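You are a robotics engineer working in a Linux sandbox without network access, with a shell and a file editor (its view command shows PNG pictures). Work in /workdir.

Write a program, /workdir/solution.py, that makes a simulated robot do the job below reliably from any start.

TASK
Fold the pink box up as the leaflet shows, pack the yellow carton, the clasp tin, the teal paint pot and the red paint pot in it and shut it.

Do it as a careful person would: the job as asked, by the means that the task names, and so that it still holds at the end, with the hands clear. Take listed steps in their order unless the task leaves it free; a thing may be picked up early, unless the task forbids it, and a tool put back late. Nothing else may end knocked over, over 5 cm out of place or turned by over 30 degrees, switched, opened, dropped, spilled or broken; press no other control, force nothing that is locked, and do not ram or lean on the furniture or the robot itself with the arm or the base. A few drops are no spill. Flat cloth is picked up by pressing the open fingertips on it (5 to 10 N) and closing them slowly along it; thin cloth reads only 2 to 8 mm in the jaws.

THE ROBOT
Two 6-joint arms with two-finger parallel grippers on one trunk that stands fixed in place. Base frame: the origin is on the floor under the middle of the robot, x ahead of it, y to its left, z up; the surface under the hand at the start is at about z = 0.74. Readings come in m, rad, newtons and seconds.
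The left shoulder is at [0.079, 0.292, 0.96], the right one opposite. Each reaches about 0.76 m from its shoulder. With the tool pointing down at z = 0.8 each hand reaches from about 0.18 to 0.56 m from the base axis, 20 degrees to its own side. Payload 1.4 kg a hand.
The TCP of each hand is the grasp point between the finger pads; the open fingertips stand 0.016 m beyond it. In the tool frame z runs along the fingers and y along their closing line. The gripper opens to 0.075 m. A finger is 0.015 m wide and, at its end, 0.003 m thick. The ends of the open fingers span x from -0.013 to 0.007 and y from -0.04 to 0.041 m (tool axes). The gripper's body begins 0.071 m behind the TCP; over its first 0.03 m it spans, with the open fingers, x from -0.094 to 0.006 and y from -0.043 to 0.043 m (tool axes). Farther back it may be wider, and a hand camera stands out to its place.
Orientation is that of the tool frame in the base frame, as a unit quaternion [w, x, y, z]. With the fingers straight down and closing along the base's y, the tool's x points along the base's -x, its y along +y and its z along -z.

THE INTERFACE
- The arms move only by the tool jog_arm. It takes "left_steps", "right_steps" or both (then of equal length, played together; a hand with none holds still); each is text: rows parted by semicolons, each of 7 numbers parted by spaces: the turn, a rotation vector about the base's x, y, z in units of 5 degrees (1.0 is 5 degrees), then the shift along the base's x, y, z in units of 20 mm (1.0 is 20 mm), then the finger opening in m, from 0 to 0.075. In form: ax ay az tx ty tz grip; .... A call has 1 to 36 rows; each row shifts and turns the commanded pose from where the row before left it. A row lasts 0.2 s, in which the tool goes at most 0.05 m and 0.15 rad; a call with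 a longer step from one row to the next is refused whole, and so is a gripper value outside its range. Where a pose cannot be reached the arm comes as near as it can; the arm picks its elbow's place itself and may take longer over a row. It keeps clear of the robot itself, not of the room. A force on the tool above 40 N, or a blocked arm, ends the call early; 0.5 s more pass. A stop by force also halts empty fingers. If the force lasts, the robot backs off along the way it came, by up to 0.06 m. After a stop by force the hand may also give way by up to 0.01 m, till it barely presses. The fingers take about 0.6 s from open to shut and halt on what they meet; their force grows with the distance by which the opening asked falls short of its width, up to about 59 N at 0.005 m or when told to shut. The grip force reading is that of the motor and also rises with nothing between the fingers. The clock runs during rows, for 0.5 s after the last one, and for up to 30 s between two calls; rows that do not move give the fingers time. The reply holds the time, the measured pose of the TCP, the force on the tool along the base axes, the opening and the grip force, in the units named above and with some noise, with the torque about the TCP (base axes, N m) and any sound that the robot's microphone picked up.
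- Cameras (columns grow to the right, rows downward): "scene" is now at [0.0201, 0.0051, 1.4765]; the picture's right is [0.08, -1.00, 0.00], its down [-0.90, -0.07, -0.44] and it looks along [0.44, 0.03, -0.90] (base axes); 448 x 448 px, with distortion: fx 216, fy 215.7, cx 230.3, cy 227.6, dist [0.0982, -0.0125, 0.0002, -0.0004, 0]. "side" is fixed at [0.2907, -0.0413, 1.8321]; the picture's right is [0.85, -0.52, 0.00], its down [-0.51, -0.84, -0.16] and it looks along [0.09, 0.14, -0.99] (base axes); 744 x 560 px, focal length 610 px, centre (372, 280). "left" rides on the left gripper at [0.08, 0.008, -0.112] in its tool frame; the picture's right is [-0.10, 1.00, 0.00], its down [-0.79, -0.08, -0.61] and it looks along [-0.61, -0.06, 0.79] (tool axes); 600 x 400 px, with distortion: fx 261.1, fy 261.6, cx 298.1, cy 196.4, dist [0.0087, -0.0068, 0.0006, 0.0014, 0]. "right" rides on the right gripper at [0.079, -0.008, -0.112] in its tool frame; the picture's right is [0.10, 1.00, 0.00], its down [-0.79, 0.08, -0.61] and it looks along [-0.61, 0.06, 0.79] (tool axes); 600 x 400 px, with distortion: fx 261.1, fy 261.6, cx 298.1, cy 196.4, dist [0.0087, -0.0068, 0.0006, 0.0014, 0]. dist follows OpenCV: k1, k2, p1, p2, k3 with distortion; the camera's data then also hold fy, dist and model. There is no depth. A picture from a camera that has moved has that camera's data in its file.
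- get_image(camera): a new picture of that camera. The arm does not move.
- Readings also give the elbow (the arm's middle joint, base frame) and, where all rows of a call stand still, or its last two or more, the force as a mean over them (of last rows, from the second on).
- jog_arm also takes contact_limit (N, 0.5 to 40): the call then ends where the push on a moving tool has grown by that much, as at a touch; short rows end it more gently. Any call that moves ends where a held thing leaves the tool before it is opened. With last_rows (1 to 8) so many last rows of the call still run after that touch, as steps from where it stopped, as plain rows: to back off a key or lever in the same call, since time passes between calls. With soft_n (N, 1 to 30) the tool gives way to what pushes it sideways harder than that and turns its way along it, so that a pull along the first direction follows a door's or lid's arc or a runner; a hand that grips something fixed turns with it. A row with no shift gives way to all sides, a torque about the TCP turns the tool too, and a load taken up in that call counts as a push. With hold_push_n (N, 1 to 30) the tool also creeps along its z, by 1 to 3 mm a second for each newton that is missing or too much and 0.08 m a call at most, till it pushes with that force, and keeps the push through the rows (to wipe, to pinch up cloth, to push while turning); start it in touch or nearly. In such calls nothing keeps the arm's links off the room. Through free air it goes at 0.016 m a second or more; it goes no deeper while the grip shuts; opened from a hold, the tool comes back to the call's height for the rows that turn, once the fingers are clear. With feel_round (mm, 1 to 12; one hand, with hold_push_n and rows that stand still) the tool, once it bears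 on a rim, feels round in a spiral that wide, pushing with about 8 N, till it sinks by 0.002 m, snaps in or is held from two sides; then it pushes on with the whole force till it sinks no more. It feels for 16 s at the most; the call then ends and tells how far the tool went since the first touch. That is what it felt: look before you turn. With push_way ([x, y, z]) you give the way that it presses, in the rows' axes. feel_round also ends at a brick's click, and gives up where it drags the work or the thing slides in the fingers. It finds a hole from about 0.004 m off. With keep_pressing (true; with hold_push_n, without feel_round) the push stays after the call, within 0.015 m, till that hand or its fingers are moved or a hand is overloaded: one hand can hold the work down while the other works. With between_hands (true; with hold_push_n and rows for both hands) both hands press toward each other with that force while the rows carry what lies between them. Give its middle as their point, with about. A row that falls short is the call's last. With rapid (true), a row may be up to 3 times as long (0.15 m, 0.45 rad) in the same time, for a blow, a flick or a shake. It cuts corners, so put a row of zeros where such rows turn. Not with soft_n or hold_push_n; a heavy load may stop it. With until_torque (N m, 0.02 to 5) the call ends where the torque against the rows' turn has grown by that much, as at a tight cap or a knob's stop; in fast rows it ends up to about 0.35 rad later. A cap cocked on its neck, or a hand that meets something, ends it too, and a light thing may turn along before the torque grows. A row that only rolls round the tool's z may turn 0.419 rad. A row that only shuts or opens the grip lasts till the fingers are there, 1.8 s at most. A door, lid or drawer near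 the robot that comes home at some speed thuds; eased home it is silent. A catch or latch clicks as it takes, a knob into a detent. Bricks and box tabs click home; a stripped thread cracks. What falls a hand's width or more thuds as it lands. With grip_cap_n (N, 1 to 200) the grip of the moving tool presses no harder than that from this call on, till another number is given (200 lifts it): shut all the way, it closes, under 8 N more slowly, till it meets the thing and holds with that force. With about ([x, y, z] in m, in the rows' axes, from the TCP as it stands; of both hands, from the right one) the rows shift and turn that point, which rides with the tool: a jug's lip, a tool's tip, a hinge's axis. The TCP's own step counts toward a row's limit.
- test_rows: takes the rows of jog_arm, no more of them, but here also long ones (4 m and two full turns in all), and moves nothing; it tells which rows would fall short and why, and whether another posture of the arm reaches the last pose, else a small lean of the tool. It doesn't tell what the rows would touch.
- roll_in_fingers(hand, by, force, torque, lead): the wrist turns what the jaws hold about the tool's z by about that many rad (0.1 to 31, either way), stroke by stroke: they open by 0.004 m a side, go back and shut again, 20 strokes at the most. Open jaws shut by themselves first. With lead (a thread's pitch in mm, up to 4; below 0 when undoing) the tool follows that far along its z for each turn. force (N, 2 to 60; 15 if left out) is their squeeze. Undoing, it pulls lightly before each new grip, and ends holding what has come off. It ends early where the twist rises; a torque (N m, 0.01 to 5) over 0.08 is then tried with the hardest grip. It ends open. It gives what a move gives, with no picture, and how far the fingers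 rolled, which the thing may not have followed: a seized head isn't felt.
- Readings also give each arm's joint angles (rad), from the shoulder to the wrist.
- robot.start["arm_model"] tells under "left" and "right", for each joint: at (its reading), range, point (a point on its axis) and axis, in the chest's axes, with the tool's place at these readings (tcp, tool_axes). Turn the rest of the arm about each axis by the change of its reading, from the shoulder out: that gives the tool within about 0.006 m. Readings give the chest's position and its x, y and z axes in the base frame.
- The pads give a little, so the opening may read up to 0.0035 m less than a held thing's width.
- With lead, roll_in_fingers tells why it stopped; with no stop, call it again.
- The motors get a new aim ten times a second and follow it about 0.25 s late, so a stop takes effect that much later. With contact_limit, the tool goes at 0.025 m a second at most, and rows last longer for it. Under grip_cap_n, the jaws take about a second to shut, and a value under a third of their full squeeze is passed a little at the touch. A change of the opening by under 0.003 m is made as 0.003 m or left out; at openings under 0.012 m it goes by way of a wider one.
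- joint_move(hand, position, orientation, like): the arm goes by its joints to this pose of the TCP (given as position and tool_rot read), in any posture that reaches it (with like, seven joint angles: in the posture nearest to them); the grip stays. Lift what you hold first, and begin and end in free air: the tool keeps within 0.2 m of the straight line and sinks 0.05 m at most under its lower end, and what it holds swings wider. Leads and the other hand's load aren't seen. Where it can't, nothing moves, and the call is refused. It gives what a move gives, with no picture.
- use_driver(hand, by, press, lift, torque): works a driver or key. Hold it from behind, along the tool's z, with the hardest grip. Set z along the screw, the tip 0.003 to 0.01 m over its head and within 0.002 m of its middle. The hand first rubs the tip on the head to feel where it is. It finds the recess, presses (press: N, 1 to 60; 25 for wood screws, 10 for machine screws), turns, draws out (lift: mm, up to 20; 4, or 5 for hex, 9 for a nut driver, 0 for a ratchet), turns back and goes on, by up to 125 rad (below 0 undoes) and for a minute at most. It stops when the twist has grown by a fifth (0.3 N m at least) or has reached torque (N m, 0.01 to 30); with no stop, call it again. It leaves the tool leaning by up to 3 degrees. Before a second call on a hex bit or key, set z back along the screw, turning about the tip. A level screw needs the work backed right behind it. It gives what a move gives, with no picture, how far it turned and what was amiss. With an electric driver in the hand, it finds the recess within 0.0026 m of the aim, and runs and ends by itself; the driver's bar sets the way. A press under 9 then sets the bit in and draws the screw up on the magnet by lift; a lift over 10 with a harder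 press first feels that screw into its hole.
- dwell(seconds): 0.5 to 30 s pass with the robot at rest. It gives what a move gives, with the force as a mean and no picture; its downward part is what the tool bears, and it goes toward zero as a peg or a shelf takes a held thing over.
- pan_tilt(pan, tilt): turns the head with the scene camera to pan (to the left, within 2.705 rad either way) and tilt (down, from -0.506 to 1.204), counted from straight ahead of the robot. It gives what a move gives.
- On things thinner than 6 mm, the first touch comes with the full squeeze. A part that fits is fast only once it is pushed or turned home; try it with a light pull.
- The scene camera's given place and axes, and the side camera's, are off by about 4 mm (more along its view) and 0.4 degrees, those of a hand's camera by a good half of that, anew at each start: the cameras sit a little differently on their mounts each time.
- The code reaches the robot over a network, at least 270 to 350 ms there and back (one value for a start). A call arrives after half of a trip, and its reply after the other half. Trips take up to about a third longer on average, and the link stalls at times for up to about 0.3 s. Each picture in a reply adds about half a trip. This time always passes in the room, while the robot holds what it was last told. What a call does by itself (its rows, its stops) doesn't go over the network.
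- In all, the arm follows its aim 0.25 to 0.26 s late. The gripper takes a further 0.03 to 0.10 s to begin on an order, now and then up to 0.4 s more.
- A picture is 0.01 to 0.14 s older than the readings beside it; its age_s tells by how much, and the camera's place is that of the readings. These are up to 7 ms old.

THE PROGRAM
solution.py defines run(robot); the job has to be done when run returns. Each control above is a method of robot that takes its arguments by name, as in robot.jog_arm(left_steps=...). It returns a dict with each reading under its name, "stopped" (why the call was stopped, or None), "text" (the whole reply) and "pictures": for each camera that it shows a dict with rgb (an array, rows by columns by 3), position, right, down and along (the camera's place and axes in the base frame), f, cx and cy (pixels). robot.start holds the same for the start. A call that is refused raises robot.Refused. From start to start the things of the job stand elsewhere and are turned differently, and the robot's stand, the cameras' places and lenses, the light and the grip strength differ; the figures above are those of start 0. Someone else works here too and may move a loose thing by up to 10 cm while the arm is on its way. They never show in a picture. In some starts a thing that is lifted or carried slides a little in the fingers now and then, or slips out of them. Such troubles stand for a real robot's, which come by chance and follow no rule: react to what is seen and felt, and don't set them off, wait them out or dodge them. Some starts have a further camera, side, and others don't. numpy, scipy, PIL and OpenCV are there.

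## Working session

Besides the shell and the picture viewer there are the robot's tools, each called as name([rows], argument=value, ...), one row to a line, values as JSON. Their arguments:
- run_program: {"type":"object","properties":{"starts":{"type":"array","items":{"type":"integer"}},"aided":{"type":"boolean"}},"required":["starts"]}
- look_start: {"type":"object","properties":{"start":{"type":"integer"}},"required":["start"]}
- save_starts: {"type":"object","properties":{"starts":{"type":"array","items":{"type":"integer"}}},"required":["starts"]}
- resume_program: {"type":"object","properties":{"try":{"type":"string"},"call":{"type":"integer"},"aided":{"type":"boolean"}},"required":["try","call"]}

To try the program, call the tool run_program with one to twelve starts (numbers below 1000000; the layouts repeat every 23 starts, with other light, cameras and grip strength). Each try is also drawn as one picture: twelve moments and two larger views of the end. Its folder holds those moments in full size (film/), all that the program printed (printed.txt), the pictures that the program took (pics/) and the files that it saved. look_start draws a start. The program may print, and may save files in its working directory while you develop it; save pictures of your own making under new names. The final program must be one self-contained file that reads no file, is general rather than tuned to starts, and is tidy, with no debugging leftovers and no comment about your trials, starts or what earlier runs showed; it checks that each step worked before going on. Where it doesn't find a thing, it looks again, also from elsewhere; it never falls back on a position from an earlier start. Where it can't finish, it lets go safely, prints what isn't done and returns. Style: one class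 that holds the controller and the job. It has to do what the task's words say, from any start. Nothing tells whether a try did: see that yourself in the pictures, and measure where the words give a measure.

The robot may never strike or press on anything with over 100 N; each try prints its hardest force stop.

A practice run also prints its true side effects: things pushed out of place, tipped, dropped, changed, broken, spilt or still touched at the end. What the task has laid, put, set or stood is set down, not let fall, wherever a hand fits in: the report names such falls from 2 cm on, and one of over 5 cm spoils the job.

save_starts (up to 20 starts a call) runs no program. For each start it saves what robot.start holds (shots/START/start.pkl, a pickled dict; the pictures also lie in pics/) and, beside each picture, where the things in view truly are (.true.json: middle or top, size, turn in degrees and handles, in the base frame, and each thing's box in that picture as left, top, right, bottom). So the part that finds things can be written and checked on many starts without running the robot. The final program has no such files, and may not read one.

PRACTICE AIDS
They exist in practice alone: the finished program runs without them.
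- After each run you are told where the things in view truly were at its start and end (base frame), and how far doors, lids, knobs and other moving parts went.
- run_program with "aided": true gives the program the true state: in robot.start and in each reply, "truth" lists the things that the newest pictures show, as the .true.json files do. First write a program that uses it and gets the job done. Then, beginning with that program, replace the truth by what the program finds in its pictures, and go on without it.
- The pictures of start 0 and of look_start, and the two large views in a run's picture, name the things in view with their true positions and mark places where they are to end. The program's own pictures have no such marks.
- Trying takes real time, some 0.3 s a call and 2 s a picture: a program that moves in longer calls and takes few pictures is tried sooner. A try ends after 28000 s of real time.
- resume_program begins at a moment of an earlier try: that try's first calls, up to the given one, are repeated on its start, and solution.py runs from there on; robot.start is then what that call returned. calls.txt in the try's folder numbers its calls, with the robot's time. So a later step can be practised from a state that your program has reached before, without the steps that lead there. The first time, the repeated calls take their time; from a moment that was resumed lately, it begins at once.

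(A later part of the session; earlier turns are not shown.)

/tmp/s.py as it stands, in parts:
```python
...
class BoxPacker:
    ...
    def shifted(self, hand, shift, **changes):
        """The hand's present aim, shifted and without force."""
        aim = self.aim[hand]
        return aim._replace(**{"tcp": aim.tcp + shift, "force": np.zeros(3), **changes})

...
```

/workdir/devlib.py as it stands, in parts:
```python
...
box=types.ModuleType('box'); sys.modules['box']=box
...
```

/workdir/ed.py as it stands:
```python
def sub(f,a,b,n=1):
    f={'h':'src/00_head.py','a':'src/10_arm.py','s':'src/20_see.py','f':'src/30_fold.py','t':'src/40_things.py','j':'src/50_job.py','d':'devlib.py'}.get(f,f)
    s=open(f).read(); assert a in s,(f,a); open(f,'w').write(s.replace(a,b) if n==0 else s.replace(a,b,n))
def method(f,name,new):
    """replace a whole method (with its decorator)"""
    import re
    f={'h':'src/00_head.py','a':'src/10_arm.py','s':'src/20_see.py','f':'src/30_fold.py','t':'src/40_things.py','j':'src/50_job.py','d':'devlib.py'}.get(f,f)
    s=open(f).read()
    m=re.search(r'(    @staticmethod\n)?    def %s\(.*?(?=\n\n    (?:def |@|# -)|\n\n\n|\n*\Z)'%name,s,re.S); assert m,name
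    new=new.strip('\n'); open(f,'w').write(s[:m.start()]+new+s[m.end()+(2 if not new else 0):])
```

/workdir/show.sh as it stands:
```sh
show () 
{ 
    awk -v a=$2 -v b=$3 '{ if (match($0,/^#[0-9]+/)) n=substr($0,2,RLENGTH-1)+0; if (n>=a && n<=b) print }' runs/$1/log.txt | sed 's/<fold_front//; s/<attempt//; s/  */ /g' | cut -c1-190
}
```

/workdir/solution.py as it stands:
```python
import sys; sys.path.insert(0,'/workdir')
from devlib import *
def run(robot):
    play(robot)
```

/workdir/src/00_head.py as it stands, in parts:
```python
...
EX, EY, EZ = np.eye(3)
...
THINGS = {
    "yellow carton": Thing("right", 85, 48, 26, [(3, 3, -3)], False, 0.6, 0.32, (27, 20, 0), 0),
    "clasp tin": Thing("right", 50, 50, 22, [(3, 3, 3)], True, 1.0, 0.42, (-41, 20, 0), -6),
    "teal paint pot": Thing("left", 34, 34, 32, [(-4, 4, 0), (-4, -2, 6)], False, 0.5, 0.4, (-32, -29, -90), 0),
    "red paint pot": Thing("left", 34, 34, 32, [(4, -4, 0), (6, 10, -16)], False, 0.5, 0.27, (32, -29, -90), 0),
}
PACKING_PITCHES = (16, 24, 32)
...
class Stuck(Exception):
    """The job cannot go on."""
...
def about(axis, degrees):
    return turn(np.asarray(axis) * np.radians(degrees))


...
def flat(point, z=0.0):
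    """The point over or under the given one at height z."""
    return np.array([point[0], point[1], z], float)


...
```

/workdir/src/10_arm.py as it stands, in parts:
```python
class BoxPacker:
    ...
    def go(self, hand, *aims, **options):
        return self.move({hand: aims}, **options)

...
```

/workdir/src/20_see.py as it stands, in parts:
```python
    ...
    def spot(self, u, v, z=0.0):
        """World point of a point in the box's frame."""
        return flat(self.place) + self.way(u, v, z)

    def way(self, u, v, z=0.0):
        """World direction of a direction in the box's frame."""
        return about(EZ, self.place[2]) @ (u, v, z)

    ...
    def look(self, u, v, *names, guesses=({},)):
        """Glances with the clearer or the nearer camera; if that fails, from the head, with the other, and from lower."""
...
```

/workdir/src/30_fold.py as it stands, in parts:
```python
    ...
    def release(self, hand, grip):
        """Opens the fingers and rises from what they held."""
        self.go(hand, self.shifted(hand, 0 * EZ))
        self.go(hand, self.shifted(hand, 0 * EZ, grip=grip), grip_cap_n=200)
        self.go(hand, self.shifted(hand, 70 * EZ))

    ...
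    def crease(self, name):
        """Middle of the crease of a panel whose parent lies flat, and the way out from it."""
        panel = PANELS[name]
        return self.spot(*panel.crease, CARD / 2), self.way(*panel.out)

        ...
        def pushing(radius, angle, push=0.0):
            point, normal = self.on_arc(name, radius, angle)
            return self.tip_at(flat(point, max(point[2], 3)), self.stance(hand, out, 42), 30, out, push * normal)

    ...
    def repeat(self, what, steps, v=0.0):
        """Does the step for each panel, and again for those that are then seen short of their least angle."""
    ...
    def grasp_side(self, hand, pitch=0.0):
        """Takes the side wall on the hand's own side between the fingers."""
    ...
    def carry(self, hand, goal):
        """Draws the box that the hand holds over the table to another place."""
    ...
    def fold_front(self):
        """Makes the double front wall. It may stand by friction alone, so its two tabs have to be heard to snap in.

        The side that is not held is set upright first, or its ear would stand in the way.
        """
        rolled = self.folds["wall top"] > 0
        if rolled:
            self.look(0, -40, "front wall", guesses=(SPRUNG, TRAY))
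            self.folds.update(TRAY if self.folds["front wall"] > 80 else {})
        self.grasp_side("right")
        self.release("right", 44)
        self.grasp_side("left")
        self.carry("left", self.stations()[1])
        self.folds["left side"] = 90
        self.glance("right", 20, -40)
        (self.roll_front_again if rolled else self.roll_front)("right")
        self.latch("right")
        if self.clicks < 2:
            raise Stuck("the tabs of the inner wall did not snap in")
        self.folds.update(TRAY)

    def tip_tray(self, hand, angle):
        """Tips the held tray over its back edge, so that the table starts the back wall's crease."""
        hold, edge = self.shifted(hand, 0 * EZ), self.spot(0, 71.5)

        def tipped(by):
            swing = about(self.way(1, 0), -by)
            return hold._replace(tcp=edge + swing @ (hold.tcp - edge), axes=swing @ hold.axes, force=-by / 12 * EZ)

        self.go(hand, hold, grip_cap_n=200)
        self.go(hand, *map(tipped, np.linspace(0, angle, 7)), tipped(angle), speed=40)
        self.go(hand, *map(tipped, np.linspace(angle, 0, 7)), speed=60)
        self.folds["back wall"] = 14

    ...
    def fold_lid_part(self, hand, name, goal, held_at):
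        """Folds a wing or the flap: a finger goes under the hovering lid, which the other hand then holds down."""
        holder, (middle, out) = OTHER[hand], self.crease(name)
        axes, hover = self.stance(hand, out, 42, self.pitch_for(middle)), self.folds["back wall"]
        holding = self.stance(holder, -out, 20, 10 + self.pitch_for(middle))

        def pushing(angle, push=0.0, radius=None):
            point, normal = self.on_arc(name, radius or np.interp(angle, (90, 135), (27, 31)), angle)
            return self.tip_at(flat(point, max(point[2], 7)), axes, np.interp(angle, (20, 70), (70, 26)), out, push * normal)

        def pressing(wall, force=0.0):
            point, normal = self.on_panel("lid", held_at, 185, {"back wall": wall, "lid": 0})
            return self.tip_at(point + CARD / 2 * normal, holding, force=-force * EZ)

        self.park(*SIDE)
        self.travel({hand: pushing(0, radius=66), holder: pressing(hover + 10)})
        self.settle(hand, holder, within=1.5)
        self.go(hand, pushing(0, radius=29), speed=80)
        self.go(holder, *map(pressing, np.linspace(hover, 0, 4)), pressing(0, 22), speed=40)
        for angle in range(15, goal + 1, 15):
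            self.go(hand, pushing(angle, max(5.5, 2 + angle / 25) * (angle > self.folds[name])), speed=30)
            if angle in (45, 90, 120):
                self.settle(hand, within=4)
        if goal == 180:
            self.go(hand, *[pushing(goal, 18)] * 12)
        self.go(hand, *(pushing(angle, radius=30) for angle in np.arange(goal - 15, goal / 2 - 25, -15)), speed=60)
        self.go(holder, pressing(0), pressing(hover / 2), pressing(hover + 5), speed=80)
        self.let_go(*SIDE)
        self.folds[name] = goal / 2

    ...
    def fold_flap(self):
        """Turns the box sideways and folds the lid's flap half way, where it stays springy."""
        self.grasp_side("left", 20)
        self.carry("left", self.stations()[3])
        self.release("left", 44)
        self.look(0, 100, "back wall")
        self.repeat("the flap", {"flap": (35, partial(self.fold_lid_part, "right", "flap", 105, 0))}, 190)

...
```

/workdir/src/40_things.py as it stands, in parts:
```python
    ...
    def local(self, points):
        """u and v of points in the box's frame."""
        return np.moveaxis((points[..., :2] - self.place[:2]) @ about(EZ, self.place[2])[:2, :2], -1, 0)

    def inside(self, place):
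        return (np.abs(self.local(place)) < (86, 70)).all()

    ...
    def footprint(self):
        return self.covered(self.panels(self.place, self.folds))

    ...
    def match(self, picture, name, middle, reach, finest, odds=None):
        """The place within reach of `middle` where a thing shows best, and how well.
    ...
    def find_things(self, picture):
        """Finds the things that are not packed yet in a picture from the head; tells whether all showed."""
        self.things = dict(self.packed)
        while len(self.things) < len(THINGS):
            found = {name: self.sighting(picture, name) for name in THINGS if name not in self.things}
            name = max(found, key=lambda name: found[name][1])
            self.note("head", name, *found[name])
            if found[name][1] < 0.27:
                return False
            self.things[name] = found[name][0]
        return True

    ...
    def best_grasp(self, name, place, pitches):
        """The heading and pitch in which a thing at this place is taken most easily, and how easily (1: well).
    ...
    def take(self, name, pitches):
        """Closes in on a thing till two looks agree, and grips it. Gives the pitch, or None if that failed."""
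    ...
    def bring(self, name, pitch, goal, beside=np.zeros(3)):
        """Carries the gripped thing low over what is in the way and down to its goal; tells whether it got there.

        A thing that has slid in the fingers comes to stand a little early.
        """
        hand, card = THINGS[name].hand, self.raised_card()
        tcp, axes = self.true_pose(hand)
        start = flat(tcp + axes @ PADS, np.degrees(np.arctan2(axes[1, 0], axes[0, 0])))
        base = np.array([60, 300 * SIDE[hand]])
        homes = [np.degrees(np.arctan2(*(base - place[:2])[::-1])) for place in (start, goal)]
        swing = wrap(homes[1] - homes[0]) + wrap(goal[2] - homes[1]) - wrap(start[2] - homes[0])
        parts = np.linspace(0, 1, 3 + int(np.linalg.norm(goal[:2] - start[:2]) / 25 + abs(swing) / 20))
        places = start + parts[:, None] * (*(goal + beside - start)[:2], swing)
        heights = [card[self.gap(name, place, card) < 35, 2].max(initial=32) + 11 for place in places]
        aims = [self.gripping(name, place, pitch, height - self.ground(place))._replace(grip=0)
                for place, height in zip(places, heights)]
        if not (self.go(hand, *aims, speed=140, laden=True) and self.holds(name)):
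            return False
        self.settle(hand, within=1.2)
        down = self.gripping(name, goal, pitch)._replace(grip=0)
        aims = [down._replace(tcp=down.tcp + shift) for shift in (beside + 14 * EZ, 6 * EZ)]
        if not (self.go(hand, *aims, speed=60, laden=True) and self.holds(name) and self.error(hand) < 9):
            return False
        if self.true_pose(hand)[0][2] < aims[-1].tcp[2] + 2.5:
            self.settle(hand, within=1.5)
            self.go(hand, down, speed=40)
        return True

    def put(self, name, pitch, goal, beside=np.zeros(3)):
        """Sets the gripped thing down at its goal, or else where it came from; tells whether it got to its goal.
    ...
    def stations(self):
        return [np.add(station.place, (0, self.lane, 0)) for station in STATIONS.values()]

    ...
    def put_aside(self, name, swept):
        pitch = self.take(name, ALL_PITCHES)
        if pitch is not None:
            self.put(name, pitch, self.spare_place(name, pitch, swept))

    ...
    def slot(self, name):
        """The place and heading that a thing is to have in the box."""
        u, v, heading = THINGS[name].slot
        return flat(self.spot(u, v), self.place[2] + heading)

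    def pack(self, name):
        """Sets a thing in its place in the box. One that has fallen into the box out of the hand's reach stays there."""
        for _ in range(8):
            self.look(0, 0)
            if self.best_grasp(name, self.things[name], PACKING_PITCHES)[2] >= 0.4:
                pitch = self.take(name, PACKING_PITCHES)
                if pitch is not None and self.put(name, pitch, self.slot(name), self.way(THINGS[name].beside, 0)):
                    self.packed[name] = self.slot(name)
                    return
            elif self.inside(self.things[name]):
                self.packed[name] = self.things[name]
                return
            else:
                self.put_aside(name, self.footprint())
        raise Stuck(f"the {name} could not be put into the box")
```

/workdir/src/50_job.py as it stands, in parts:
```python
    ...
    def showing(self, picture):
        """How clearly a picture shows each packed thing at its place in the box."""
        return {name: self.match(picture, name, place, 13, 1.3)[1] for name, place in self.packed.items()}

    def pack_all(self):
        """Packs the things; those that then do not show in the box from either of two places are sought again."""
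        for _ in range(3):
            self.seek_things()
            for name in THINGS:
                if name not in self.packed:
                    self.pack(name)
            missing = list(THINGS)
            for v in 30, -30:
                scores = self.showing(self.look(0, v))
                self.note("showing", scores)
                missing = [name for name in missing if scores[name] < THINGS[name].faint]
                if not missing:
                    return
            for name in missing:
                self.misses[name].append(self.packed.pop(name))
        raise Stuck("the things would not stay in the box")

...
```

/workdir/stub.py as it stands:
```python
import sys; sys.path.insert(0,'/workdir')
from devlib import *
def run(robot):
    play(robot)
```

```bash
cd /workdir; mkdir -p old/src_093; cp src/* old/src_093/; cat > e12.py <<'EOF'
from ed import *
method('f','tip_tray','''
    def shift_box(self, station, pitch=0.0):
        """Takes the tray by a side wall to one of its stations."""
        self.grasp_side("left", pitch)
        self.carry("left", self.stations()[station])

    def tip_tray(self):
        """Tips the tray over its back edge, so that the table starts the back wall's crease."""
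        self.shift_box(1)
        hold, edge = self.shifted("left", 0 * EZ), self.spot(0, 71.5)

        def tipped(by):
            swing = about(self.way(1, 0), -by)
            return hold._replace(tcp=edge + swing @ (hold.tcp - edge), axes=swing @ hold.axes, force=-by / 12 * EZ)

        self.go("left", hold, grip_cap_n=200)
        self.go("left", *map(tipped, np.linspace(0, 48, 7)), tipped(48), speed=40)
        self.go("left", *map(tipped, np.linspace(48, 0, 7)), speed=60)
        self.release("left", 44)
        self.folds["back wall"] = 14
''')
sub('f','''        self.grasp_side("left")
        self.carry("left", self.stations()[1])
        self.folds["left side"] = 90''','''        self.shift_box(1)
        self.folds["left side"] = 90''')
sub('f','''        self.grasp_side("left")
        self.tip_tray("left", 48)
        self.carry("left", self.stations()[2])
''','''        self.repeat("the back wall", {"back wall": (8, self.tip_tray)}, 40)
        self.shift_box(2)
''')
sub('f','''        self.grasp_side("left", 20)
        self.carry("left", self.stations()[3])
''','''        self.shift_box(3, 20)
''')
sub('f','pushing(0, radius=29)','pushing(0, radius=25.5)')
sub('t','''        self.things = dict(self.packed)
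''','''        self.things = {name: self.in_box(slot) for name, slot in self.packed.items()}
''')
method('t','slot','''
    def in_box(self, slot):
        """The place and heading in the world that belong to a place and heading in the box."""
        return flat(self.spot(*slot[:2]), self.place[2] + slot[2])
''')
method('t','pack','''
    def pack(self, name):
        """Sets a thing in its place in the box. One that has fallen into the box out of the hand's reach stays there."""
        thing = THINGS[name]
        for _ in range(8):
            self.look(0, 0)
            place = self.things[name]
            if self.best_grasp(name, place, PACKING_PITCHES)[2] >= 0.4:
                pitch = self.take(name, PACKING_PITCHES)
                if pitch is not None and self.put(name, pitch, self.in_box(thing.slot), self.way(thing.beside, 0)):
                    self.packed[name] = thing.slot
                    return
            elif self.inside(place):
                self.packed[name] = (*self.local(place), place[2] - self.place[2])
                return
            else:
                self.put_aside(name, self.footprint())
        raise Stuck(f"the {name} could not be put into the box")
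''')
sub('t','max(initial=32) + 11','max(initial=22) + 21')
sub('t','A thing that has slid in the fingers comes to stand a little early.','A thing that has slid in the fingers hangs lower, and comes to stand a little early.')
sub('j','self.match(picture, name, place, 13, 1.3)[1] for name, place in self.packed.items()','self.match(picture, name, self.in_box(slot), 13, 1.3)[1] for name, slot in self.packed.items()')
sub('j','self.misses[name].append(self.packed.pop(name))','self.misses[name].append(self.in_box(self.packed.pop(name)))')
EOF
python e12.py; grep -n "self.slot\|\.slot" src/*.py devlib.py; cat devlib.py | cut -c1-260
```

```text
src/40_things.py:404:                if pitch is not None and self.put(name, pitch, self.in_box(thing.slot), self.way(thing.beside, 0)):
src/40_things.py:405:                    self.packed[name] = thing.slot
"""development wrapper: builds box.py from src/, counts calls, prints truth, saves/restores state"""
import glob,pickle,os,sys,numpy as np,cv2,time,importlib.util
from PIL import Image
np.set_printoptions(precision=1,suppress=True,linewidth=220)
SRC=''.join(open(f).read() for f in sorted(glob.glob('/workdir/src/*.py')))
import types,linecache
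box=types.ModuleType('box'); sys.modules['box']=box
linecache.cache['box.py']=(len(SRC),None,SRC.splitlines(True),'box.py')
exec(compile(SRC,'box.py','exec'),box.__dict__)
from box import *
AB={'left side':'LS','right side':'RS','left front ear':'LFE','right front ear':'RFE','left back ear':'LBE','right back ear':'RBE','front wall':'FW','wall top':'WT','inner wall':'IW','back wall':'BW','lid':'LID','left wing':'LW','right wing':'RW','flap':'FL'}
_LOG=[None]
def log(*a):
    if _LOG[0] is None: _LOG[0]=open('log.txt','w')
    print(*a,file=_LOG[0],flush=True)
class Proxy:
    watch=False
    def __init__(s,robot): s.r=robot; s.start=robot.start; s.n=0; s.T={}; s.Refused=robot.Refused; s.note(robot.start); s.t=robot.start['t']; s.said=None
    def note(s,r):
        t=r.get('truth') or []
        s.fresh=t['things'] if isinstance(t,dict) else t
        for x in s.fresh:
            o=s.T.get(x['name'])
            if o and s.watch and x['name'] in list(THINGS)+['pink box'] and np.linalg.norm(np.subtract(o['centre'],x['centre']))>0.02: log('   !! #%d %s moved %s -> %s'%(s.n,x['name'],o['centre'],x['centre']))
        for x in s.fresh: s.T[x['name'].replace('pink box ','').replace('lid wing','wing').replace('lid flap','flap')]=x
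    def __getattr__(s,k):
        def f(**kw):
            r=getattr(s.r,k)(**kw); s.n+=1; s.note(r); s.t=r.get('t',s.t); s.last=r
            ex=[l for l in r['text'].split('\n') if l and not l.startswith(('t:','left_','right_','chest','head','left joints','right joints','stops so far'))]
            if ex and k!='get_image': log('   >> #%d'%s.n,' | '.join(ex)[:260])
            return r
        return f
class Dev(BoxPacker):
    def __init__(s,robot):
        p=Proxy(robot); s.log=[]; s.said={}; s.clicks=0
        if robot.start['t']>0.5:
            q=np.r_[robot.start['left_joint angles'],robot.start['right_joint angles']]
            fs=glob.glob('/workdir/states/%d_*.pkl'%round(robot.start['t']))+glob.glob('/workdir/states/%d_*.pkl'%(round(robot.start['t'])-1))
            d,f=min((np.abs(pickle.load(open(f,'rb'))['q']-q).max()-1e-12*os.path.getmtime(f),f) for f in fs)
            st=pickle.load(open(f,'rb')); s.__dict__.update(st['d']); p.n=st['n']; p.T={**st['T'],**p.T}; p.start=dict(robot.start,pictures=st['pics'])
            s.__dict__.setdefault('hindered',[]); s.__dict__.setdefault('last',dict(s.things)); s.__dict__.setdefault('misses',{k:[] for k in THINGS}); s.packed={k:s.things[k] for k in s.packed}; s.robot=p; s.reading=robot.start; s.rims=s.borders(); log('resum
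        else: super().__init__(p)
    def mark(s,name):
        s.said={}
        s.reading=s.robot.dwell(seconds=0.5)
        d={k:v for k,v in s.__dict__.items() if k not in('robot','reading','log','said')}
        pics={k:dict(v,rgb=np.broadcast_to(np.uint8(0),v['rgb'].shape)) for k,v in s.robot.start['pictures'].items()}
        pickle.dump(dict(d=d,n=s.robot.n,name=name,T=s.robot.T,pics=pics,q=np.r_[s.reading['left_joint angles'],s.reading['right_joint angles']]),open('/workdir/states/%d_%d.pkl'%(round(s.reading['t']),time.time_ns()),'wb'))
        log('== MARK',name,'call',s.robot.n,'t%.0f'%s.robot.t,s.tr())
    def tr(s):
        now={x['name'] for x in s.robot.fresh}; T=s.robot.T
        o=' '.join('%s=%.0f'%(a,T[k]['now']) for k,a in AB.items() if k in T and T[k]['name'] in now and abs(T[k]['now']-s.said.get(k,0))>1.5)
        s.said.update({k:T[k]['now'] for k in AB if k in T and abs(T[k]['now']-s.said.get(k,0))>1.5})
        b=T.get('pink box')
        return o+(' | %.0f %.0f %.0f y%.0f t%s'%(*np.array(b['centre'])*1e3-ORIGIN,b['yaw'],b['tilt']) if b and 'pink box' in now else '')
    fine=()
    def move(s,paths,*a,**k):
        f=sys._getframe(1)
        while f.f_code.co_name in('go','insist'): f=f.f_back
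        if f.f_code.co_name in s.fine and max(map(len,paths.values()))>1 and len(paths)==1:
            (h,aims),=paths.items()
            return all(s.move({h:[a]},**k) for i,a in enumerate(aims) if i==0 or a is not aims[i-1])
        ok=super().move(paths,*a,**k)
        names=[]; f=sys._getframe(1)
        while f and f.f_code.co_filename=='box.py': names.append('%s'%f.f_code.co_name); f=f.f_back
        names=[n for n in names if n not in('go','insist')]
        s.show(*paths,tag='<'.join(names[:3])+('' if ok else ' STOP'))
        return ok
    def note(s,*w):
        if w[0]=='head' and w[3]>0.6: return
        log('   note',*[np.round(x,2) if isinstance(x,float) else ' '.join('%.2f'%v for v in x.values()) if isinstance(x,dict) else x for x in w],*(['T',tplace(s,w[1])] if len(w)>1 and isinstance(w[1],str) and w[1] in s.robot.T and 'yaw' in s.robot.T[w[1]] els
    def measure(s,picture,names):
        ok=super().measure(picture,names); T=s.robot.T
        log('   LOOK #%d'%s.robot.n,'share %.2f'%ok,s.place,*(['err',s.place-tplace(s,'pink box')] if 'pink box' in T else []),' '.join('%s %.0f/%s'%(AB[k],s.folds[k],'%.0f'%T[k]['now'] if k in T else '?') for k in names))
        return ok
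    def withdraw(s):
        import traceback
        if sys.exc_info()[0]: log('   TROUBLE #%d'%s.robot.n,repr(sys.exc_info()[1]),[x.name for x in traceback.extract_tb(sys.exc_info()[2])])
        super().withdraw()
    def loc(s,p): return about(EZ,-s.place[2])@(p-flat(s.place))
    def show(s,*hands,tag='',finger=None):
        o=[]
        for h in hands:
            o.append('%s tip %s err %s F %s w%.0f'%(h[0],s.loc(s.tip(h,finger)),about(EZ,-s.place[2])@(s.true_pose(h)[0]-s.aim[h].tcp),np.round(about(EZ,-s.place[2])@s.reading[h+'_contact_force']).astype(int),s.opening(h)))
        log('#%d t%.0f %s'%(s.robot.n,s.robot.t,tag),*o,s.tr())
    def draw(s,picture,place,folds):
        im=picture['rgb'].copy(); _,_,px,_,lone=s.edges(picture,s.frames(place,folds))
        for u,l in zip(px,lone): cv2.circle(im,tuple(int(round(v)) for v in u),1,(0,200,0) if l else (0,0,255),-1)
        return im
    def shoot(s,camera):
        p=super().shoot(camera); s.last_pic=None
        pickle.dump(dict(pic={k:v for k,v in p.items() if k!='smooth'},place=s.place,folds=s.folds,T=s.robot.T,fresh=[x['name'] for x in s.robot.fresh],cam=camera,aim=s.aim),open('shot_%03d.pkl'%s.robot.n,'wb'))
        return p
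def loadshot(f):
    d=pickle.load(open(f,'rb')); d['pic']['smooth']=cv2.GaussianBlur(d['pic']['rgb'].astype(np.float32),(0,0),0.7); return d
def bare():
    b=Dev.__new__(Dev); b.place=np.zeros(3); b.folds=dict.fromkeys(PANELS,0.0); b.rims=b.borders(); b.things={}; return b
def sheet(ims,cols=3,out='/workdir/v/m.png',scale=1):
    ims=[cv2.resize(i,(600,int(i.shape[0]*600/i.shape[1]))) if i.shape[1]!=600 else i for i in ims]; h=max(i.shape[0] for i in ims)
    ims=[np.pad(i,((0,h-i.shape[0]),(0,0),(0,0))) for i in ims]; ims+=[ims[0]*0]*(-len(ims)%cols)
    im=np.vstack([np.hstack(ims[i:i+cols]) for i in range(0,len(ims),cols)])
    Image.fromarray(cv2.resize(im,None,fx=scale,fy=scale,interpolation=cv2.INTER_AREA)).save(out)
def relocate(d,name,hand,to):
    """dev only: move an item by truth"""
    t=d.robot.T[name]; p=np.array(t['centre'])*1e3-ORIGIN; h=t['size'][2]*1e3; w=t['size'][1]*1e3
    base=np.array([60,300*SIDE[hand],0]); rad=unit(flat(p-base)); pitch=np.clip((np.linalg.norm(flat(p-base))-440)/5,0,38)
    out=about(EZ,t['yaw'])@EY if 'carton' in name else np.cross(EZ,rad)
    R=d.stance(hand,out,0,pitch); a=d.tip_at(flat(p,5),R,min(75,w+24))
    if pitch>5: a=a._replace(tcp=flat(p,max(h/2,17)))
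    d.travel({hand:a._replace(tcp=a.tcp+30*EZ)}); d.settle(hand,within=2); d.go(hand,a,speed=80)
    g=a._replace(grip=0); d.go(hand,g,grip_cap_n=15); w2=d.opening(hand)
    to=flat(to,a.tcp[2]); b=g._replace(tcp=to+1*EZ,axes=d.stance(hand,EY,0,pitch))
    d.travel({hand:b._replace(tcp=to+12*EZ)},over=80); d.go(hand,b,speed=40); d.go(hand,b._replace(grip=min(75,w+20)),grip_cap_n=200); d.let_go(hand)
    print(name,'w %.1f'%w2,'->',d.robot.T[name]['centre'],d.robot.T[name]['tilt'])
def lk(d,hand,u,v,folds,**k):
    n=d.look(hand,u,v,folds,**k); print('look',n,d.place,{AB[k]:round(d.folds[k]) for k in folds},'T:',d.tr())
P0=np.array([[104,7,-145],[105,-20,-146],[82,-20,-133],[-2,15,-59],[3,-53,-62],[3,53,-62],[-88,52,-87],[-94,-55,-80],[6,-59,-114],[6,59,-114],[-69,47,-148],[-94,-55,-120],[0,0,0]],float)
def margin(aim,hand='right'):
    P=P0.copy(); P[4:10,1]+=np.sign(P[4:10,1])*aim.grip/75*17
    if hand=='left': P[:,1]*=-1
    W=aim.tcp+(P+(0,0,16))@aim.axes.T
    return (W[:,0]-157+np.clip(W[:,2]-124,0,None)*3).min()
def state(pat):
    st=pickle.load(open(sorted(glob.glob('/workdir/states/%s_*.pkl'%pat))[-1],'rb')); b=bare(); b.__dict__.update(st['d']); return b

def tplace(d,name):
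    t=d.robot.T[name]; return np.array([t['centre'][0]*1e3,t['centre'][1]*1e3,t['yaw']])

def play(robot,first=None,last=None,fine=()):
    import traceback
    d=Dev(robot); d.robot.watch=False; out=[]; d.fine=fine
    steps=list(d.steps().values()); names=[f.__name__ for f in steps]
    k=names.index(first) if first else (names.index(d.done)+1 if hasattr(d,'done') else 0)
    try:
        for f in steps[k:names.index(last)+1 if last else None]:
            n0=d.robot.n
            if not d.attempt(f): raise Stuck('gave up')
            d.done=f.__name__; d.mark(f.__name__); out.append('%s#%d'%(f.__name__,d.robot.n))
        if not last: d.withdraw()
    except Exception as e:
        log(traceback.format_exc()); out.append('FAIL#%d %s: %r'%(d.robot.n,f.__name__,e))
    print(*out,'t%.0f'%d.robot.t)
    return d

def state_of(run,mark):
    import re
    m=re.search(r'== MARK %s call (\d+) t(\d+)'%mark,open('/workdir/runs/%s/log.txt'%run).read())
    if not m: return None,0
    n,t=int(m[1]),int(m[2]); end=os.path.getmtime('/workdir/runs/%s/log.txt'%run)
    sts=[(abs(os.path.getmtime(f)-end),pickle.load(open(f,'rb'))) for k in (t-1,t,t+1) for f in glob.glob('/workdir/states/%d_*.pkl'%k)]
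    st=min((x for x in sts if x[1]['n']==n and x[1]['name']==mark),key=lambda x:x[0])[1]
    b=bare(); b.__dict__.update(st['d']); b.note=lambda *a:None; b.__dict__.setdefault('hindered',[]); b.__dict__.setdefault('last',dict(b.things)); b.__dict__.setdefault('misses',{k:[] for k in THINGS}); return b,n
def shots(run,cam=None,after=0):
    for f in sorted(glob.glob('/workdir/runs/%s/shot_*.pkl'%run),key=lambda f:int(f.split('_')[-1][:-4])):
        n=int(f.split('_')[-1][:-4])
        if n>after:
            d=loadshot(f)
            if cam in (None,d['cam']): yield n,d
```

```bash
cd /workdir; python - <<'EOF'
from ed import *
sub('d','s.packed={k:s.things[k] for k in s.packed}','s.packed={k:THINGS[k].slot for k in s.packed}')
EOF
cp stub.py solution.py; python -c "import devlib"
```

```text
(no output)
```

resume_program(try="093_start92", call=289, aided=true)

```text
start 92: the program ran to its end; ended at 980 s after 261 calls; force stops 0; side effects: none; picture: runs/094_start92/film.png
truly, at the start (base frame, m): pink box middle [0.428, 0.017, 0.741], turned -59.0 degrees; yellow carton middle [0.317, -0.244, 0.753], turned -25.0 degrees; pink box inside top [0.429, 0.018, 0.743], turned -59.0 degrees; clasp tin middle [0.495, -0.202, 0.751], turned -50.0 degrees; teal paint pot middle [0.39, 0.206, 0.756], turned -142.0 degrees; red paint pot middle [0.271, 0.268, 0.756], turned 106.0 degrees; pink box inner wall middle [0.303, -0.058, 0.741], turned to 0.0 degrees (shut 90.0, open 0.0); pink box wall top middle [0.325, -0.045, 0.741], turned to -0.0 degrees (shut 90.0, open 0.0); pink box front wall middle [0.347, -0.031, 0.741], turned to -0.0 degrees (shut 90.0, open 0.0); pink box right front ear middle [0.401, -0.126, 0.741], turned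 to -0.0 degrees (shut 90.0, open 0.0); pink box left front ear middle [0.289, 0.061, 0.741], turned to -0.0 degrees (shut 90.0, open 0.0); pink box right side middle [0.484, -0.077, 0.741], turned to 0.0 degrees (shut 90.0, open 0.0); pink box left side middle [0.372, 0.111, 0.741], turned to 0.0 degrees (shut 90.0, open 0.0); pink box back wall middle [0.509, 0.065, 0.741], turned to -0.0 degrees (shut 90.0, open 0.0); pink box right back ear middle [0.564, -0.029, 0.741], turned to 0.0 degrees (shut 90.0, open 0.0); pink box left back ear middle [0.452, 0.158, 0.741], turned to 0.0 degrees (shut 90.0, open 0.0)
truly, at the end (base frame, m): pink box middle [0.401, 0.071, 0.741], turned -180.0 degrees; yellow carton middle [0.374, 0.052, 0.756], turned 0.0 degrees; pink box inside top [0.401, 0.069, 0.743], turned -180.0 degrees; clasp tin middle [0.445, 0.053, 0.754], turned -65.0 degrees; teal paint pot middle [0.434, 0.098, 0.759], turned 144.0 degrees; red paint pot middle [0.371, 0.101, 0.759], turned 91.0 degrees; pink box wall top middle [0.4, 0.139, 0.787], turned to 82.0 degrees (shut 90.0, open 0.0); green clay dish middle [0.29, 0.426, 0.751], turned -90.0 degrees; pink box front wall middle [0.4, 0.143, 0.764], turned to 89.4 degrees (shut 90.0, open 0.0); pink box inner wall middle [0.4, 0.136, 0.765], turned to 97.0 degrees (shut 90.0, open 0.0); pink box lid flap middle [0.4, 0.131, 0.766], turned to 85.9 degrees (shut 90.0, open 0.0); pink box right side middle [0.314, 0.07, 0.764], turned to 89.4 degrees (shut 90.0, open 0.0); pink box right lid wing middle [0.322, 0.066, 0.768], turned to 100.0 degrees (shut 90.0, open 0.0); price tag middle [0.375, 0.47, 0.765], turned -90.0 degrees; pink box lid middle [0.401, 0.064, 0.785], turned to 93.8 degrees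 (shut 90.0, open 0.0); stepped side panel middle [0.5, 0.432, 0.854], turned -90.0 degrees
truly, parts that move: pink box inner wall turns from 90 (shut) to 0 (open) degrees: 0 at the start, 0 to 108.1 on the way, 97 at the end; pink box wall top turns from 90 (shut) to 0 (open) degrees: -0 at the start, -0 to 98.2 on the way, 82 at the end; pink box front wall turns from 90 (shut) to 0 (open) degrees: -0 at the start, -0 to 90.9 on the way, 89.4 at the end; pink box right front ear turns from 90 (shut) to 0 (open) degrees: -0 at the start, -34.5 to 150 on the way, 89.6 at the end; pink box left front ear turns from 90 (shut) to 0 (open) degrees: -0 at the start, -27.9 to 152.8 on the way, 89.6 at the end; pink box right side turns from 90 (shut) to 0 (open) degrees: 0 at the start, 0 to 148.3 on the way, 89.4 at the end; pink box left side turns from 90 (shut) to 0 (open) degrees: 0 at the start, 0 to 146.4 on the way, 89.5 at the end; pink box back wall turns from 90 (shut) to 0 (open) degrees: -0 at the start, -0 to 90.6 on the way, 87.3 at the end
fold_wings#387 fold_flap#421 pack_all#512 close#542 t980
```

resume_program(try="093_start139", call=428, aided=true)

```text
start 139: the program ran to its end; ended at 1037 s after 166 calls; force stops 0; side effects: none; picture: runs/095_start139/film.png
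truly, at the start (base frame, m): pink box middle [0.461, 0.035, 0.741], turned -91.0 degrees; yellow carton middle [0.366, -0.161, 0.753], turned -152.0 degrees; pink box inside top [0.462, 0.035, 0.743], turned -91.0 degrees; clasp tin middle [0.68, -0.177, 0.751], turned 92.0 degrees; teal paint pot middle [0.405, 0.264, 0.756], turned -136.0 degrees; red paint pot middle [0.564, 0.198, 0.756], turned 179.0 degrees; green clay dish middle [0.34, 0.476, 0.751], turned -90.0 degrees; pink clay dish middle [0.34, 0.564, 0.751], turned -90.0 degrees; folded t-shirt middle [0.45, -0.513, 0.771], turned -89.0 degrees; price tag middle [0.425, 0.52, 0.765], turned -90.0 degrees; folded t-shirt middle [0.441, -0.51, 0.75], turned -91.0 degrees; card holder middle [0.425, 0.52, 0.747], turned -90.0 degrees; green cat key ring middle [0.33, 0.687, 0.773], turned -90.0 degrees; stepped side panel middle [0.55, 0.482, 0.854], turned -90.0 degrees; blue bear key ring middle [0.39, 0.687, 0.773], turned -90.0 degrees; stepped side panel middle [0.55, 0.558, 0.854], turned -90.0 degrees
truly, at the end (base frame, m): pink box middle [0.402, 0.108, 0.741], turned 180.0 degrees; yellow carton middle [0.38, 0.089, 0.756], turned 179.0 degrees; pink box inside top [0.402, 0.106, 0.743], turned 180.0 degrees; clasp tin middle [0.452, 0.087, 0.754], turned 76.0 degrees; teal paint pot middle [0.439, 0.139, 0.759], turned 120.0 degrees; red paint pot middle [0.375, 0.141, 0.759], turned 99.0 degrees; pink box right front ear middle [0.344, 0.176, 0.764], turned to 89.6 degrees (shut 90.0, open 0.0); pink box wall top middle [0.403, 0.176, 0.787], turned to 80.9 degrees (shut 90.0, open 0.0); pink box right side middle [0.316, 0.108, 0.764], turned to 89.6 degrees (shut 90.0, open 0.0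); pink box front wall middle [0.403, 0.179, 0.764], turned to 89.4 degrees (shut 90.0, open 0.0); pink box inner wall middle [0.402, 0.172, 0.765], turned to 98.1 degrees (shut 90.0, open 0.0); pink box right lid wing middle [0.323, 0.103, 0.766], turned to 99.4 degrees (shut 90.0, open 0.0); pink box lid flap middle [0.402, 0.168, 0.762], turned to 84.9 degrees (shut 90.0, open 0.0); pink box lid middle [0.402, 0.101, 0.783], turned to 94.9 degrees (shut 90.0, open 0.0); green clay dish middle [0.34, 0.476, 0.751], turned -90.0 degrees; pink box left front ear middle [0.461, 0.176, 0.764], turned to 89.6 degrees (shut 90.0, open 0.0)
truly, parts that move: pink box left front ear turns from 90 (shut) to 0 (open) degrees: -0 at the start, -22 to 152.8 on the way, 89.6 at the end; pink box right front ear turns from 90 (shut) to 0 (open) degrees: -0 at the start, -28.9 to 153.4 on the way, 89.6 at the end; pink box inner wall turns from 90 (shut) to 0 (open) degrees: 0 at the start, 0 to 108.6 on the way, 98.1 at the end; pink box left side turns from 90 (shut) to 0 (open) degrees: 0 at the start, 0 to 144.2 on the way, 89.6 at the end; pink box wall top turns from 90 (shut) to 0 (open) degrees: -0 at the start, -0 to 98.3 on the way, 80.9 at the end; pink box front wall turns from 90 (shut) to 0 (open) degrees: -0 at the start, -0 to 90.8 on the way, 89.4 at the end; pink box right side turns from 90 (shut) to 0 (open) degrees: 0 at the start, 0 to 147.2 on the way, 89.6 at the end; pink box right back ear turns from 90 (shut) to 0 (open) degrees: 0 at the start, -28.8 to 163.2 on the way, 90.2 at the end
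pack_all#558 close#586 t1037
```

```bash
cd /workdir; . ./show.sh; show 094_start92 289 350 | grep -v "settle\|park" | cut -c1-170; echo; show 095_start139 505 535 | grep -v "settle\|park"| cut -c1-170
```

```text
#291 t500 travel<grasp_side<shift_box l tip [-84.3 21.1 14.5] err [2.2 1.2 0.5] F [ 0 -1 2] w44 | 418 5 1 y-45 t0
#294 t505 grasp_side<shift_box<tip_tray l tip [-86.7 20.4 15.1] err [-0.2 0.3 1.1] F [2 0 0] w2 | 415 7 2 y-45 t0
#295 t508 carry<shift_box<tip_tray l tip [-86.4 22.1 15.6] err [-1.5 0.6 1.6] F [-3 -1 1] w2 | 416 6 2 y-45 t0
#297 t510 tip_tray<repeat<fold_wings l tip [-86.7 21. 14.7] err [-0.2 1. 0.7] F [0 0 4] w2 | 417 5 2 y-45 t0
#298 t514 tip_tray<repeat<fold_wings l tip [-74. 53. 44.3] err [11.6 5.3 -3.1] F [ 4 6 12] w2 BW=22 LW=2 | 446 10 34 y-45 t22
#299 t516 tip_tray<repeat<fold_wings l tip [-77.3 -4.2 33.6] err [ 8.3 -21.8 19.4] F [-2 4 27] w2 BW=4 | 385 -7 1 y-43 t0
#300 t517 release<tip_tray<repeat l tip [-96.1 -9.8 26.3] err [ -9.2 -27.3 12.1] F [-6 -2 14] w2 LS=92 | 385 -10 1 y-45 t0
#301 t519 release<tip_tray<repeat l tip [-86. 18.6 14. ] err [ 0.4 -1.3 0. ] F [-1 -1 2] w44 LBE=80 | 386 -10 7 y-45 t4
#302 t520 release<tip_tray<repeat l tip [-85.3 19.3 80.8] err [ 1.3 -0.6 -3.2] F [ 0 1 -3] w44 | 385 -10 1 y-45 t0
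#304 t527 travel<glance<look r tip [-39.7 6.9 156. ] err [ 0.4 -2.8 -1.8] F [ 0 -8 -4] w0 | 385 -10 1 y-45 t0
#305 t528 travel<glance<look r tip [-40.6 10.1 157.7] err [-0.4 0.4 -0. ] F [ 0 -7 -2] w0 | 385 -10 1 y-45 t0
 LOOK #306 share 0.85 [387.6 -3.7 -45.2] err [ 2.6 6.3 -0.2] BW 5/4
 LOOK #306 share 0.73 [392.3 0.6 -45. ] err [ 7.3 10.6 0. ] BW 3/4
#308 t536 travel<grasp_side<shift_box l tip [-83.9 20. 12.6] err [ 2.6 0.1 -1.4] F [0 0 2] w44 | 385 -10 1 y-45 t0
#311 t542 grasp_side<shift_box<tip_tray l tip [-87.1 20. 15.2] err [-0.5 0. 1.2] F [0 0 0] w2 | 384 -9 3 y-45 t1
#312 t544 carry<shift_box<tip_tray l tip [-75.4 45.4 16.5] err [-0.5 -0. 2.5] F [-5 -1 1] w2 | 409 -1 5 y-45 t1
#314 t546 tip_tray<repeat<fold_wings l tip [-87. 20.5 15. ] err [-0.6 0.5 1. ] F [4 0 3] w2 | 410 0 4 y-45 t1
#315 t550 tip_tray<repeat<fold_wings l tip [-70.6 56.8 39.5] err [14.9 8.8 -7.7] F [5 6 9] w2 LS=89 LBE=85 BW=44 LID=2 | 448 11 59 y-45 t45
#316 t552 tip_tray<repeat<fold_wings l tip [-70.3 11.6 25.1] err [14.9 -7.3 11. ] F [-2 2 12] w2 BW=16 | 397 -6 2 y-45 t1
#317 t554 release<tip_tray<repeat l tip [-85.6 12.3 17.9] err [ 0.7 -6.9 3.9] F [-5 -1 4] w2 | 406 -6 4 y-45 t2
#318 t555 release<tip_tray<repeat l tip [-84.8 21.4 15.2] err [1.6 1.4 1.2] F [2 2 1] w44 BW=14 LID=-1 | 406 -6 1 y-45 t0
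#319 t556 release<tip_tray<repeat l tip [-86.8 21.3 83.1] err [-0.3 1.3 -0.9] F [ 2 1 -2] w44 | 406 -6 1 y-45 t0
#321 t563 travel<glance<look r tip [-38.1 10.4 156.8] err [ 2. 0.6 -0.9] F [ 0 -9 -2] w0 | 406 -6 1 y-45 t0
 LOOK #322 share 0.81 [409.6 -0.8 -45.7] err [ 3.6 5.2 -0.7] BW 13/14
 LOOK #322 share 0.81 [409.6 -0.8 -45.7] err [ 3.6 5.2 -0.7] BW 13/14
#324 t571 travel<grasp_side<shift_box l tip [-85. 21. 14.] err [ 1.4 1. -0. ] F [ 0 -1 1] w44 | 406 -6 1 y-45 t0
#326 t575 grasp_side<shift_box<fold_wings l tip [-87.1 20.1 12.4] err [-0.5 0.1 -1.6] F [-1 0 1] w2 | 407 -7 2 y-45 t0
#327 t578 carry<shift_box<fold_wings l tip [-93.5 36.6 13. ] err [ 1. -0.1 -1. ] F [-6 -1 2] w2 | 347 1 2 y-90 t0
#328 t579 release<fold_wings l tip [-85.6 20.8 13.1] err [ 0.9 0.8 -0.9] F [-2 -5 1] w2 | 347 1 2 y-90 t0
#329 t580 release<fold_wings l tip [-85.8 20.1 12.8] err [ 0.7 0.2 -1.2] F [-2 -3 1] w44 | 347 1 1 y-90 t0
#330 t582 release<fold_wings l tip [-87. 19.3 80.5] err [-0.4 -0.6 -3.5] F [ 1 1 -3] w44 | 347 1 1 y-90 t0
#332 t588 travel<glance<look r tip [ -7.4 26.3 142.1] err [-0.5 0.5 -0. ] F [-5 6 1] w0 | 347 1 1 y-90 t0
#333 t590 travel<glance<look r tip [ -6.9 25.6 141.3] err [ 0.1 -0.3 -0.8] F [-4 4 1] w0 | 347 1 1 y-90 t0
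 LOOK #334 share 0.92 [351.3 5.3 -89.8] err [4.3 4.3 0.2] BW 13/14
#336 t598 travel<fold_lid_part<repeat l tip [-122.3 182.8 27.5] err [-0.3 -0.2 -2.8] F [ 0 -1 2] w70 r tip [-11.2 174.7 48.5] err [ 0.8 -0.6 1.2] F [1 0 3] w0 | 347 1 1 y
#340 t603 fold_lid_part<repeat<fold_wings l tip [-79.9 184.6 33. ] err [1.5 1.6 2.5] F [-1 -5 2] w70 | 347 1 1 y-90 t0
#341 t606 fold_lid_part<repeat<fold_wings r tip [-10. 179. -3.8] err [ 2.1 -5.7 -6.1] F [ 1 -2 24] w0 LW=20 | 352 -4 18 y-87 t13
#342 t607 fold_lid_part<repeat<fold_wings l tip [-84.3 184.7 30.6] err [-1.7 1.6 0.3] F [-1 3 -5] w71 LW=23 | 352 -4 18 y-87 t13
#343 t608 fold_lid_part<repeat<fold_wings l tip [-83.6 184.4 34.8] err [-0.3 1.4 0.7] F [-3 3 -7] w62 LW=35 | 352 -4 18 y-87 t13
#344 t610 fold_lid_part<repeat<fold_wings l tip [-83.2 184.5 36.7] err [1. 1.5 1.3] F [-2 0 -6] w48 LW=49 | 352 -4 18 y-87 t13
#345 t611 fold_lid_part<repeat<fold_wings l tip [-83.7 183.8 35.7] err [0. 0.8 0.2] F [-3 4 -6] w36 LW=59 | 352 -4 18 y-87 t13
#346 t613 fold_lid_part<repeat<fold_wings l tip [-80.3 183.9 36.3] err [0.4 0.9 0.7] F [-6 0 -1] w26 LW=75 | 352 -4 18 y-87 t13
#347 t614 fold_lid_part<repeat<fold_wings l tip [-73.2 184. 37.1] err [0.5 0.9 0.3] F [-6 -8 0] w26 LW=91 | 352 -4 18 y-87 t13
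#348 t615 fold_lid_part<repeat<fold_wings l tip [-67.1 184.1 36.7] err [-0.7 1.1 -0.8] F [-5 -5 1] w26 LW=104 | 352 -4 18 y-87 t13
#349 t616 fold_lid_part<repeat<fold_wings l tip [-60. 184. 35.1] err [-1.2 0.9 -1. ] F [-6 -4 2] w26 LW=119 | 352 -4 18 y-87 t13
#350 t618 fold_lid_part<repeat<fold_wings l tip [-53. 184.4 30. ] err [-1.4 1.3 -2.6] F [-3 3 1] w26 LW=137 | 352 -4 18 y-87 t13

#505 t875 release<put<pack l tip [ 1.5 -167.3 123. ] err [-0.2 -0.9 -0.6] F [ 0 0 -3] w43 | 402 104 1 y180 t0
#507 t880 travel<swing_aside<overview l tip [ 199.1 -309.7 263.1] err [ 1.9 -0.4 -1.8] F [ 1 1 -1] w43 r tip [182.9 537.8 264.1] err [-0.7 -1. -0.9] F [-1 0 1] w0 | 402 1
#511 t889 travel<glance<look r tip [100.9 -7.5 177.5] err [ 0.9 -0.6 0.3] F [ 4 8 -3] w0 | 402 104 1 y180 t0
 LOOK #515 share 0.87 [ 403.6 110.9 -180.8] err [ 1.6 6.9 -360.8] 
#517 t898 travel<spy<take l tip [ 1.6 -174.9 73.2] err [0.8 1.2 1.6] F [-1 0 3] w56 | 402 104 1 y180 t0
 note seen teal paint pot [398.9 284.5 0. ] 0.76 6.04 T [ 404. 278. -149.]
#520 t901 travel<spy<take l tip [ 7.6 -172.8 57.1] err [1.3 0.8 0.6] F [ 0 -1 1] w56 | 402 104 1 y180 t0
 note seen teal paint pot [398.4 283.5 0. ] 0.77 1.12 T [ 404. 278. -149.]
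#523 t904 grip<take<pack l tip [ 6.6 -173.8 11.5] err [-0.1 -1.3 -0.1] F [0 0 2] w56 | 402 104 1 y180 t0
#524 t906 grip<take<pack l tip [ 6.2 -173.4 10.8] err [-0.5 -0.9 -0.7] F [0 0 0] w33 | 402 104 1 y180 t0
#525 t910 bring<put<pack l tip [-33.8 -28.1 79.2] err [-1.8 -0.1 -0.9] F [ 7 -2 0] w33 | 402 104 1 y180 t0
#529 t915 bring<put<pack l tip [-32.4 -28.1 21.8] err [-0.4 -0. 1.8] F [3 1 2] w33 | 402 104 1 y180 t0
#531 t917 bring<put<pack l tip [-31.7 -27.5 15.3] err [0.4 0.6 1.2] F [0 0 2] w33 | 402 104 1 y180 t0
#532 t918 release<put<pack l tip [-31.6 -27.5 15.3] err [0.5 0.6 1.2] F [ 1 -1 1] w33 | 402 104 1 y180 t0
#533 t920 release<put<pack l tip [-31.5 -27.7 14.3] err [0.5 0.4 0.2] F [1 0 2] w43 | 402 104 1 y180 t0
#534 t921 release<put<pack l tip [-29.7 -27.2 83.7] err [ 2.3 0.8 -0.4] F [-1 1 -2] w43 | 402 104 1 y180 t0
```

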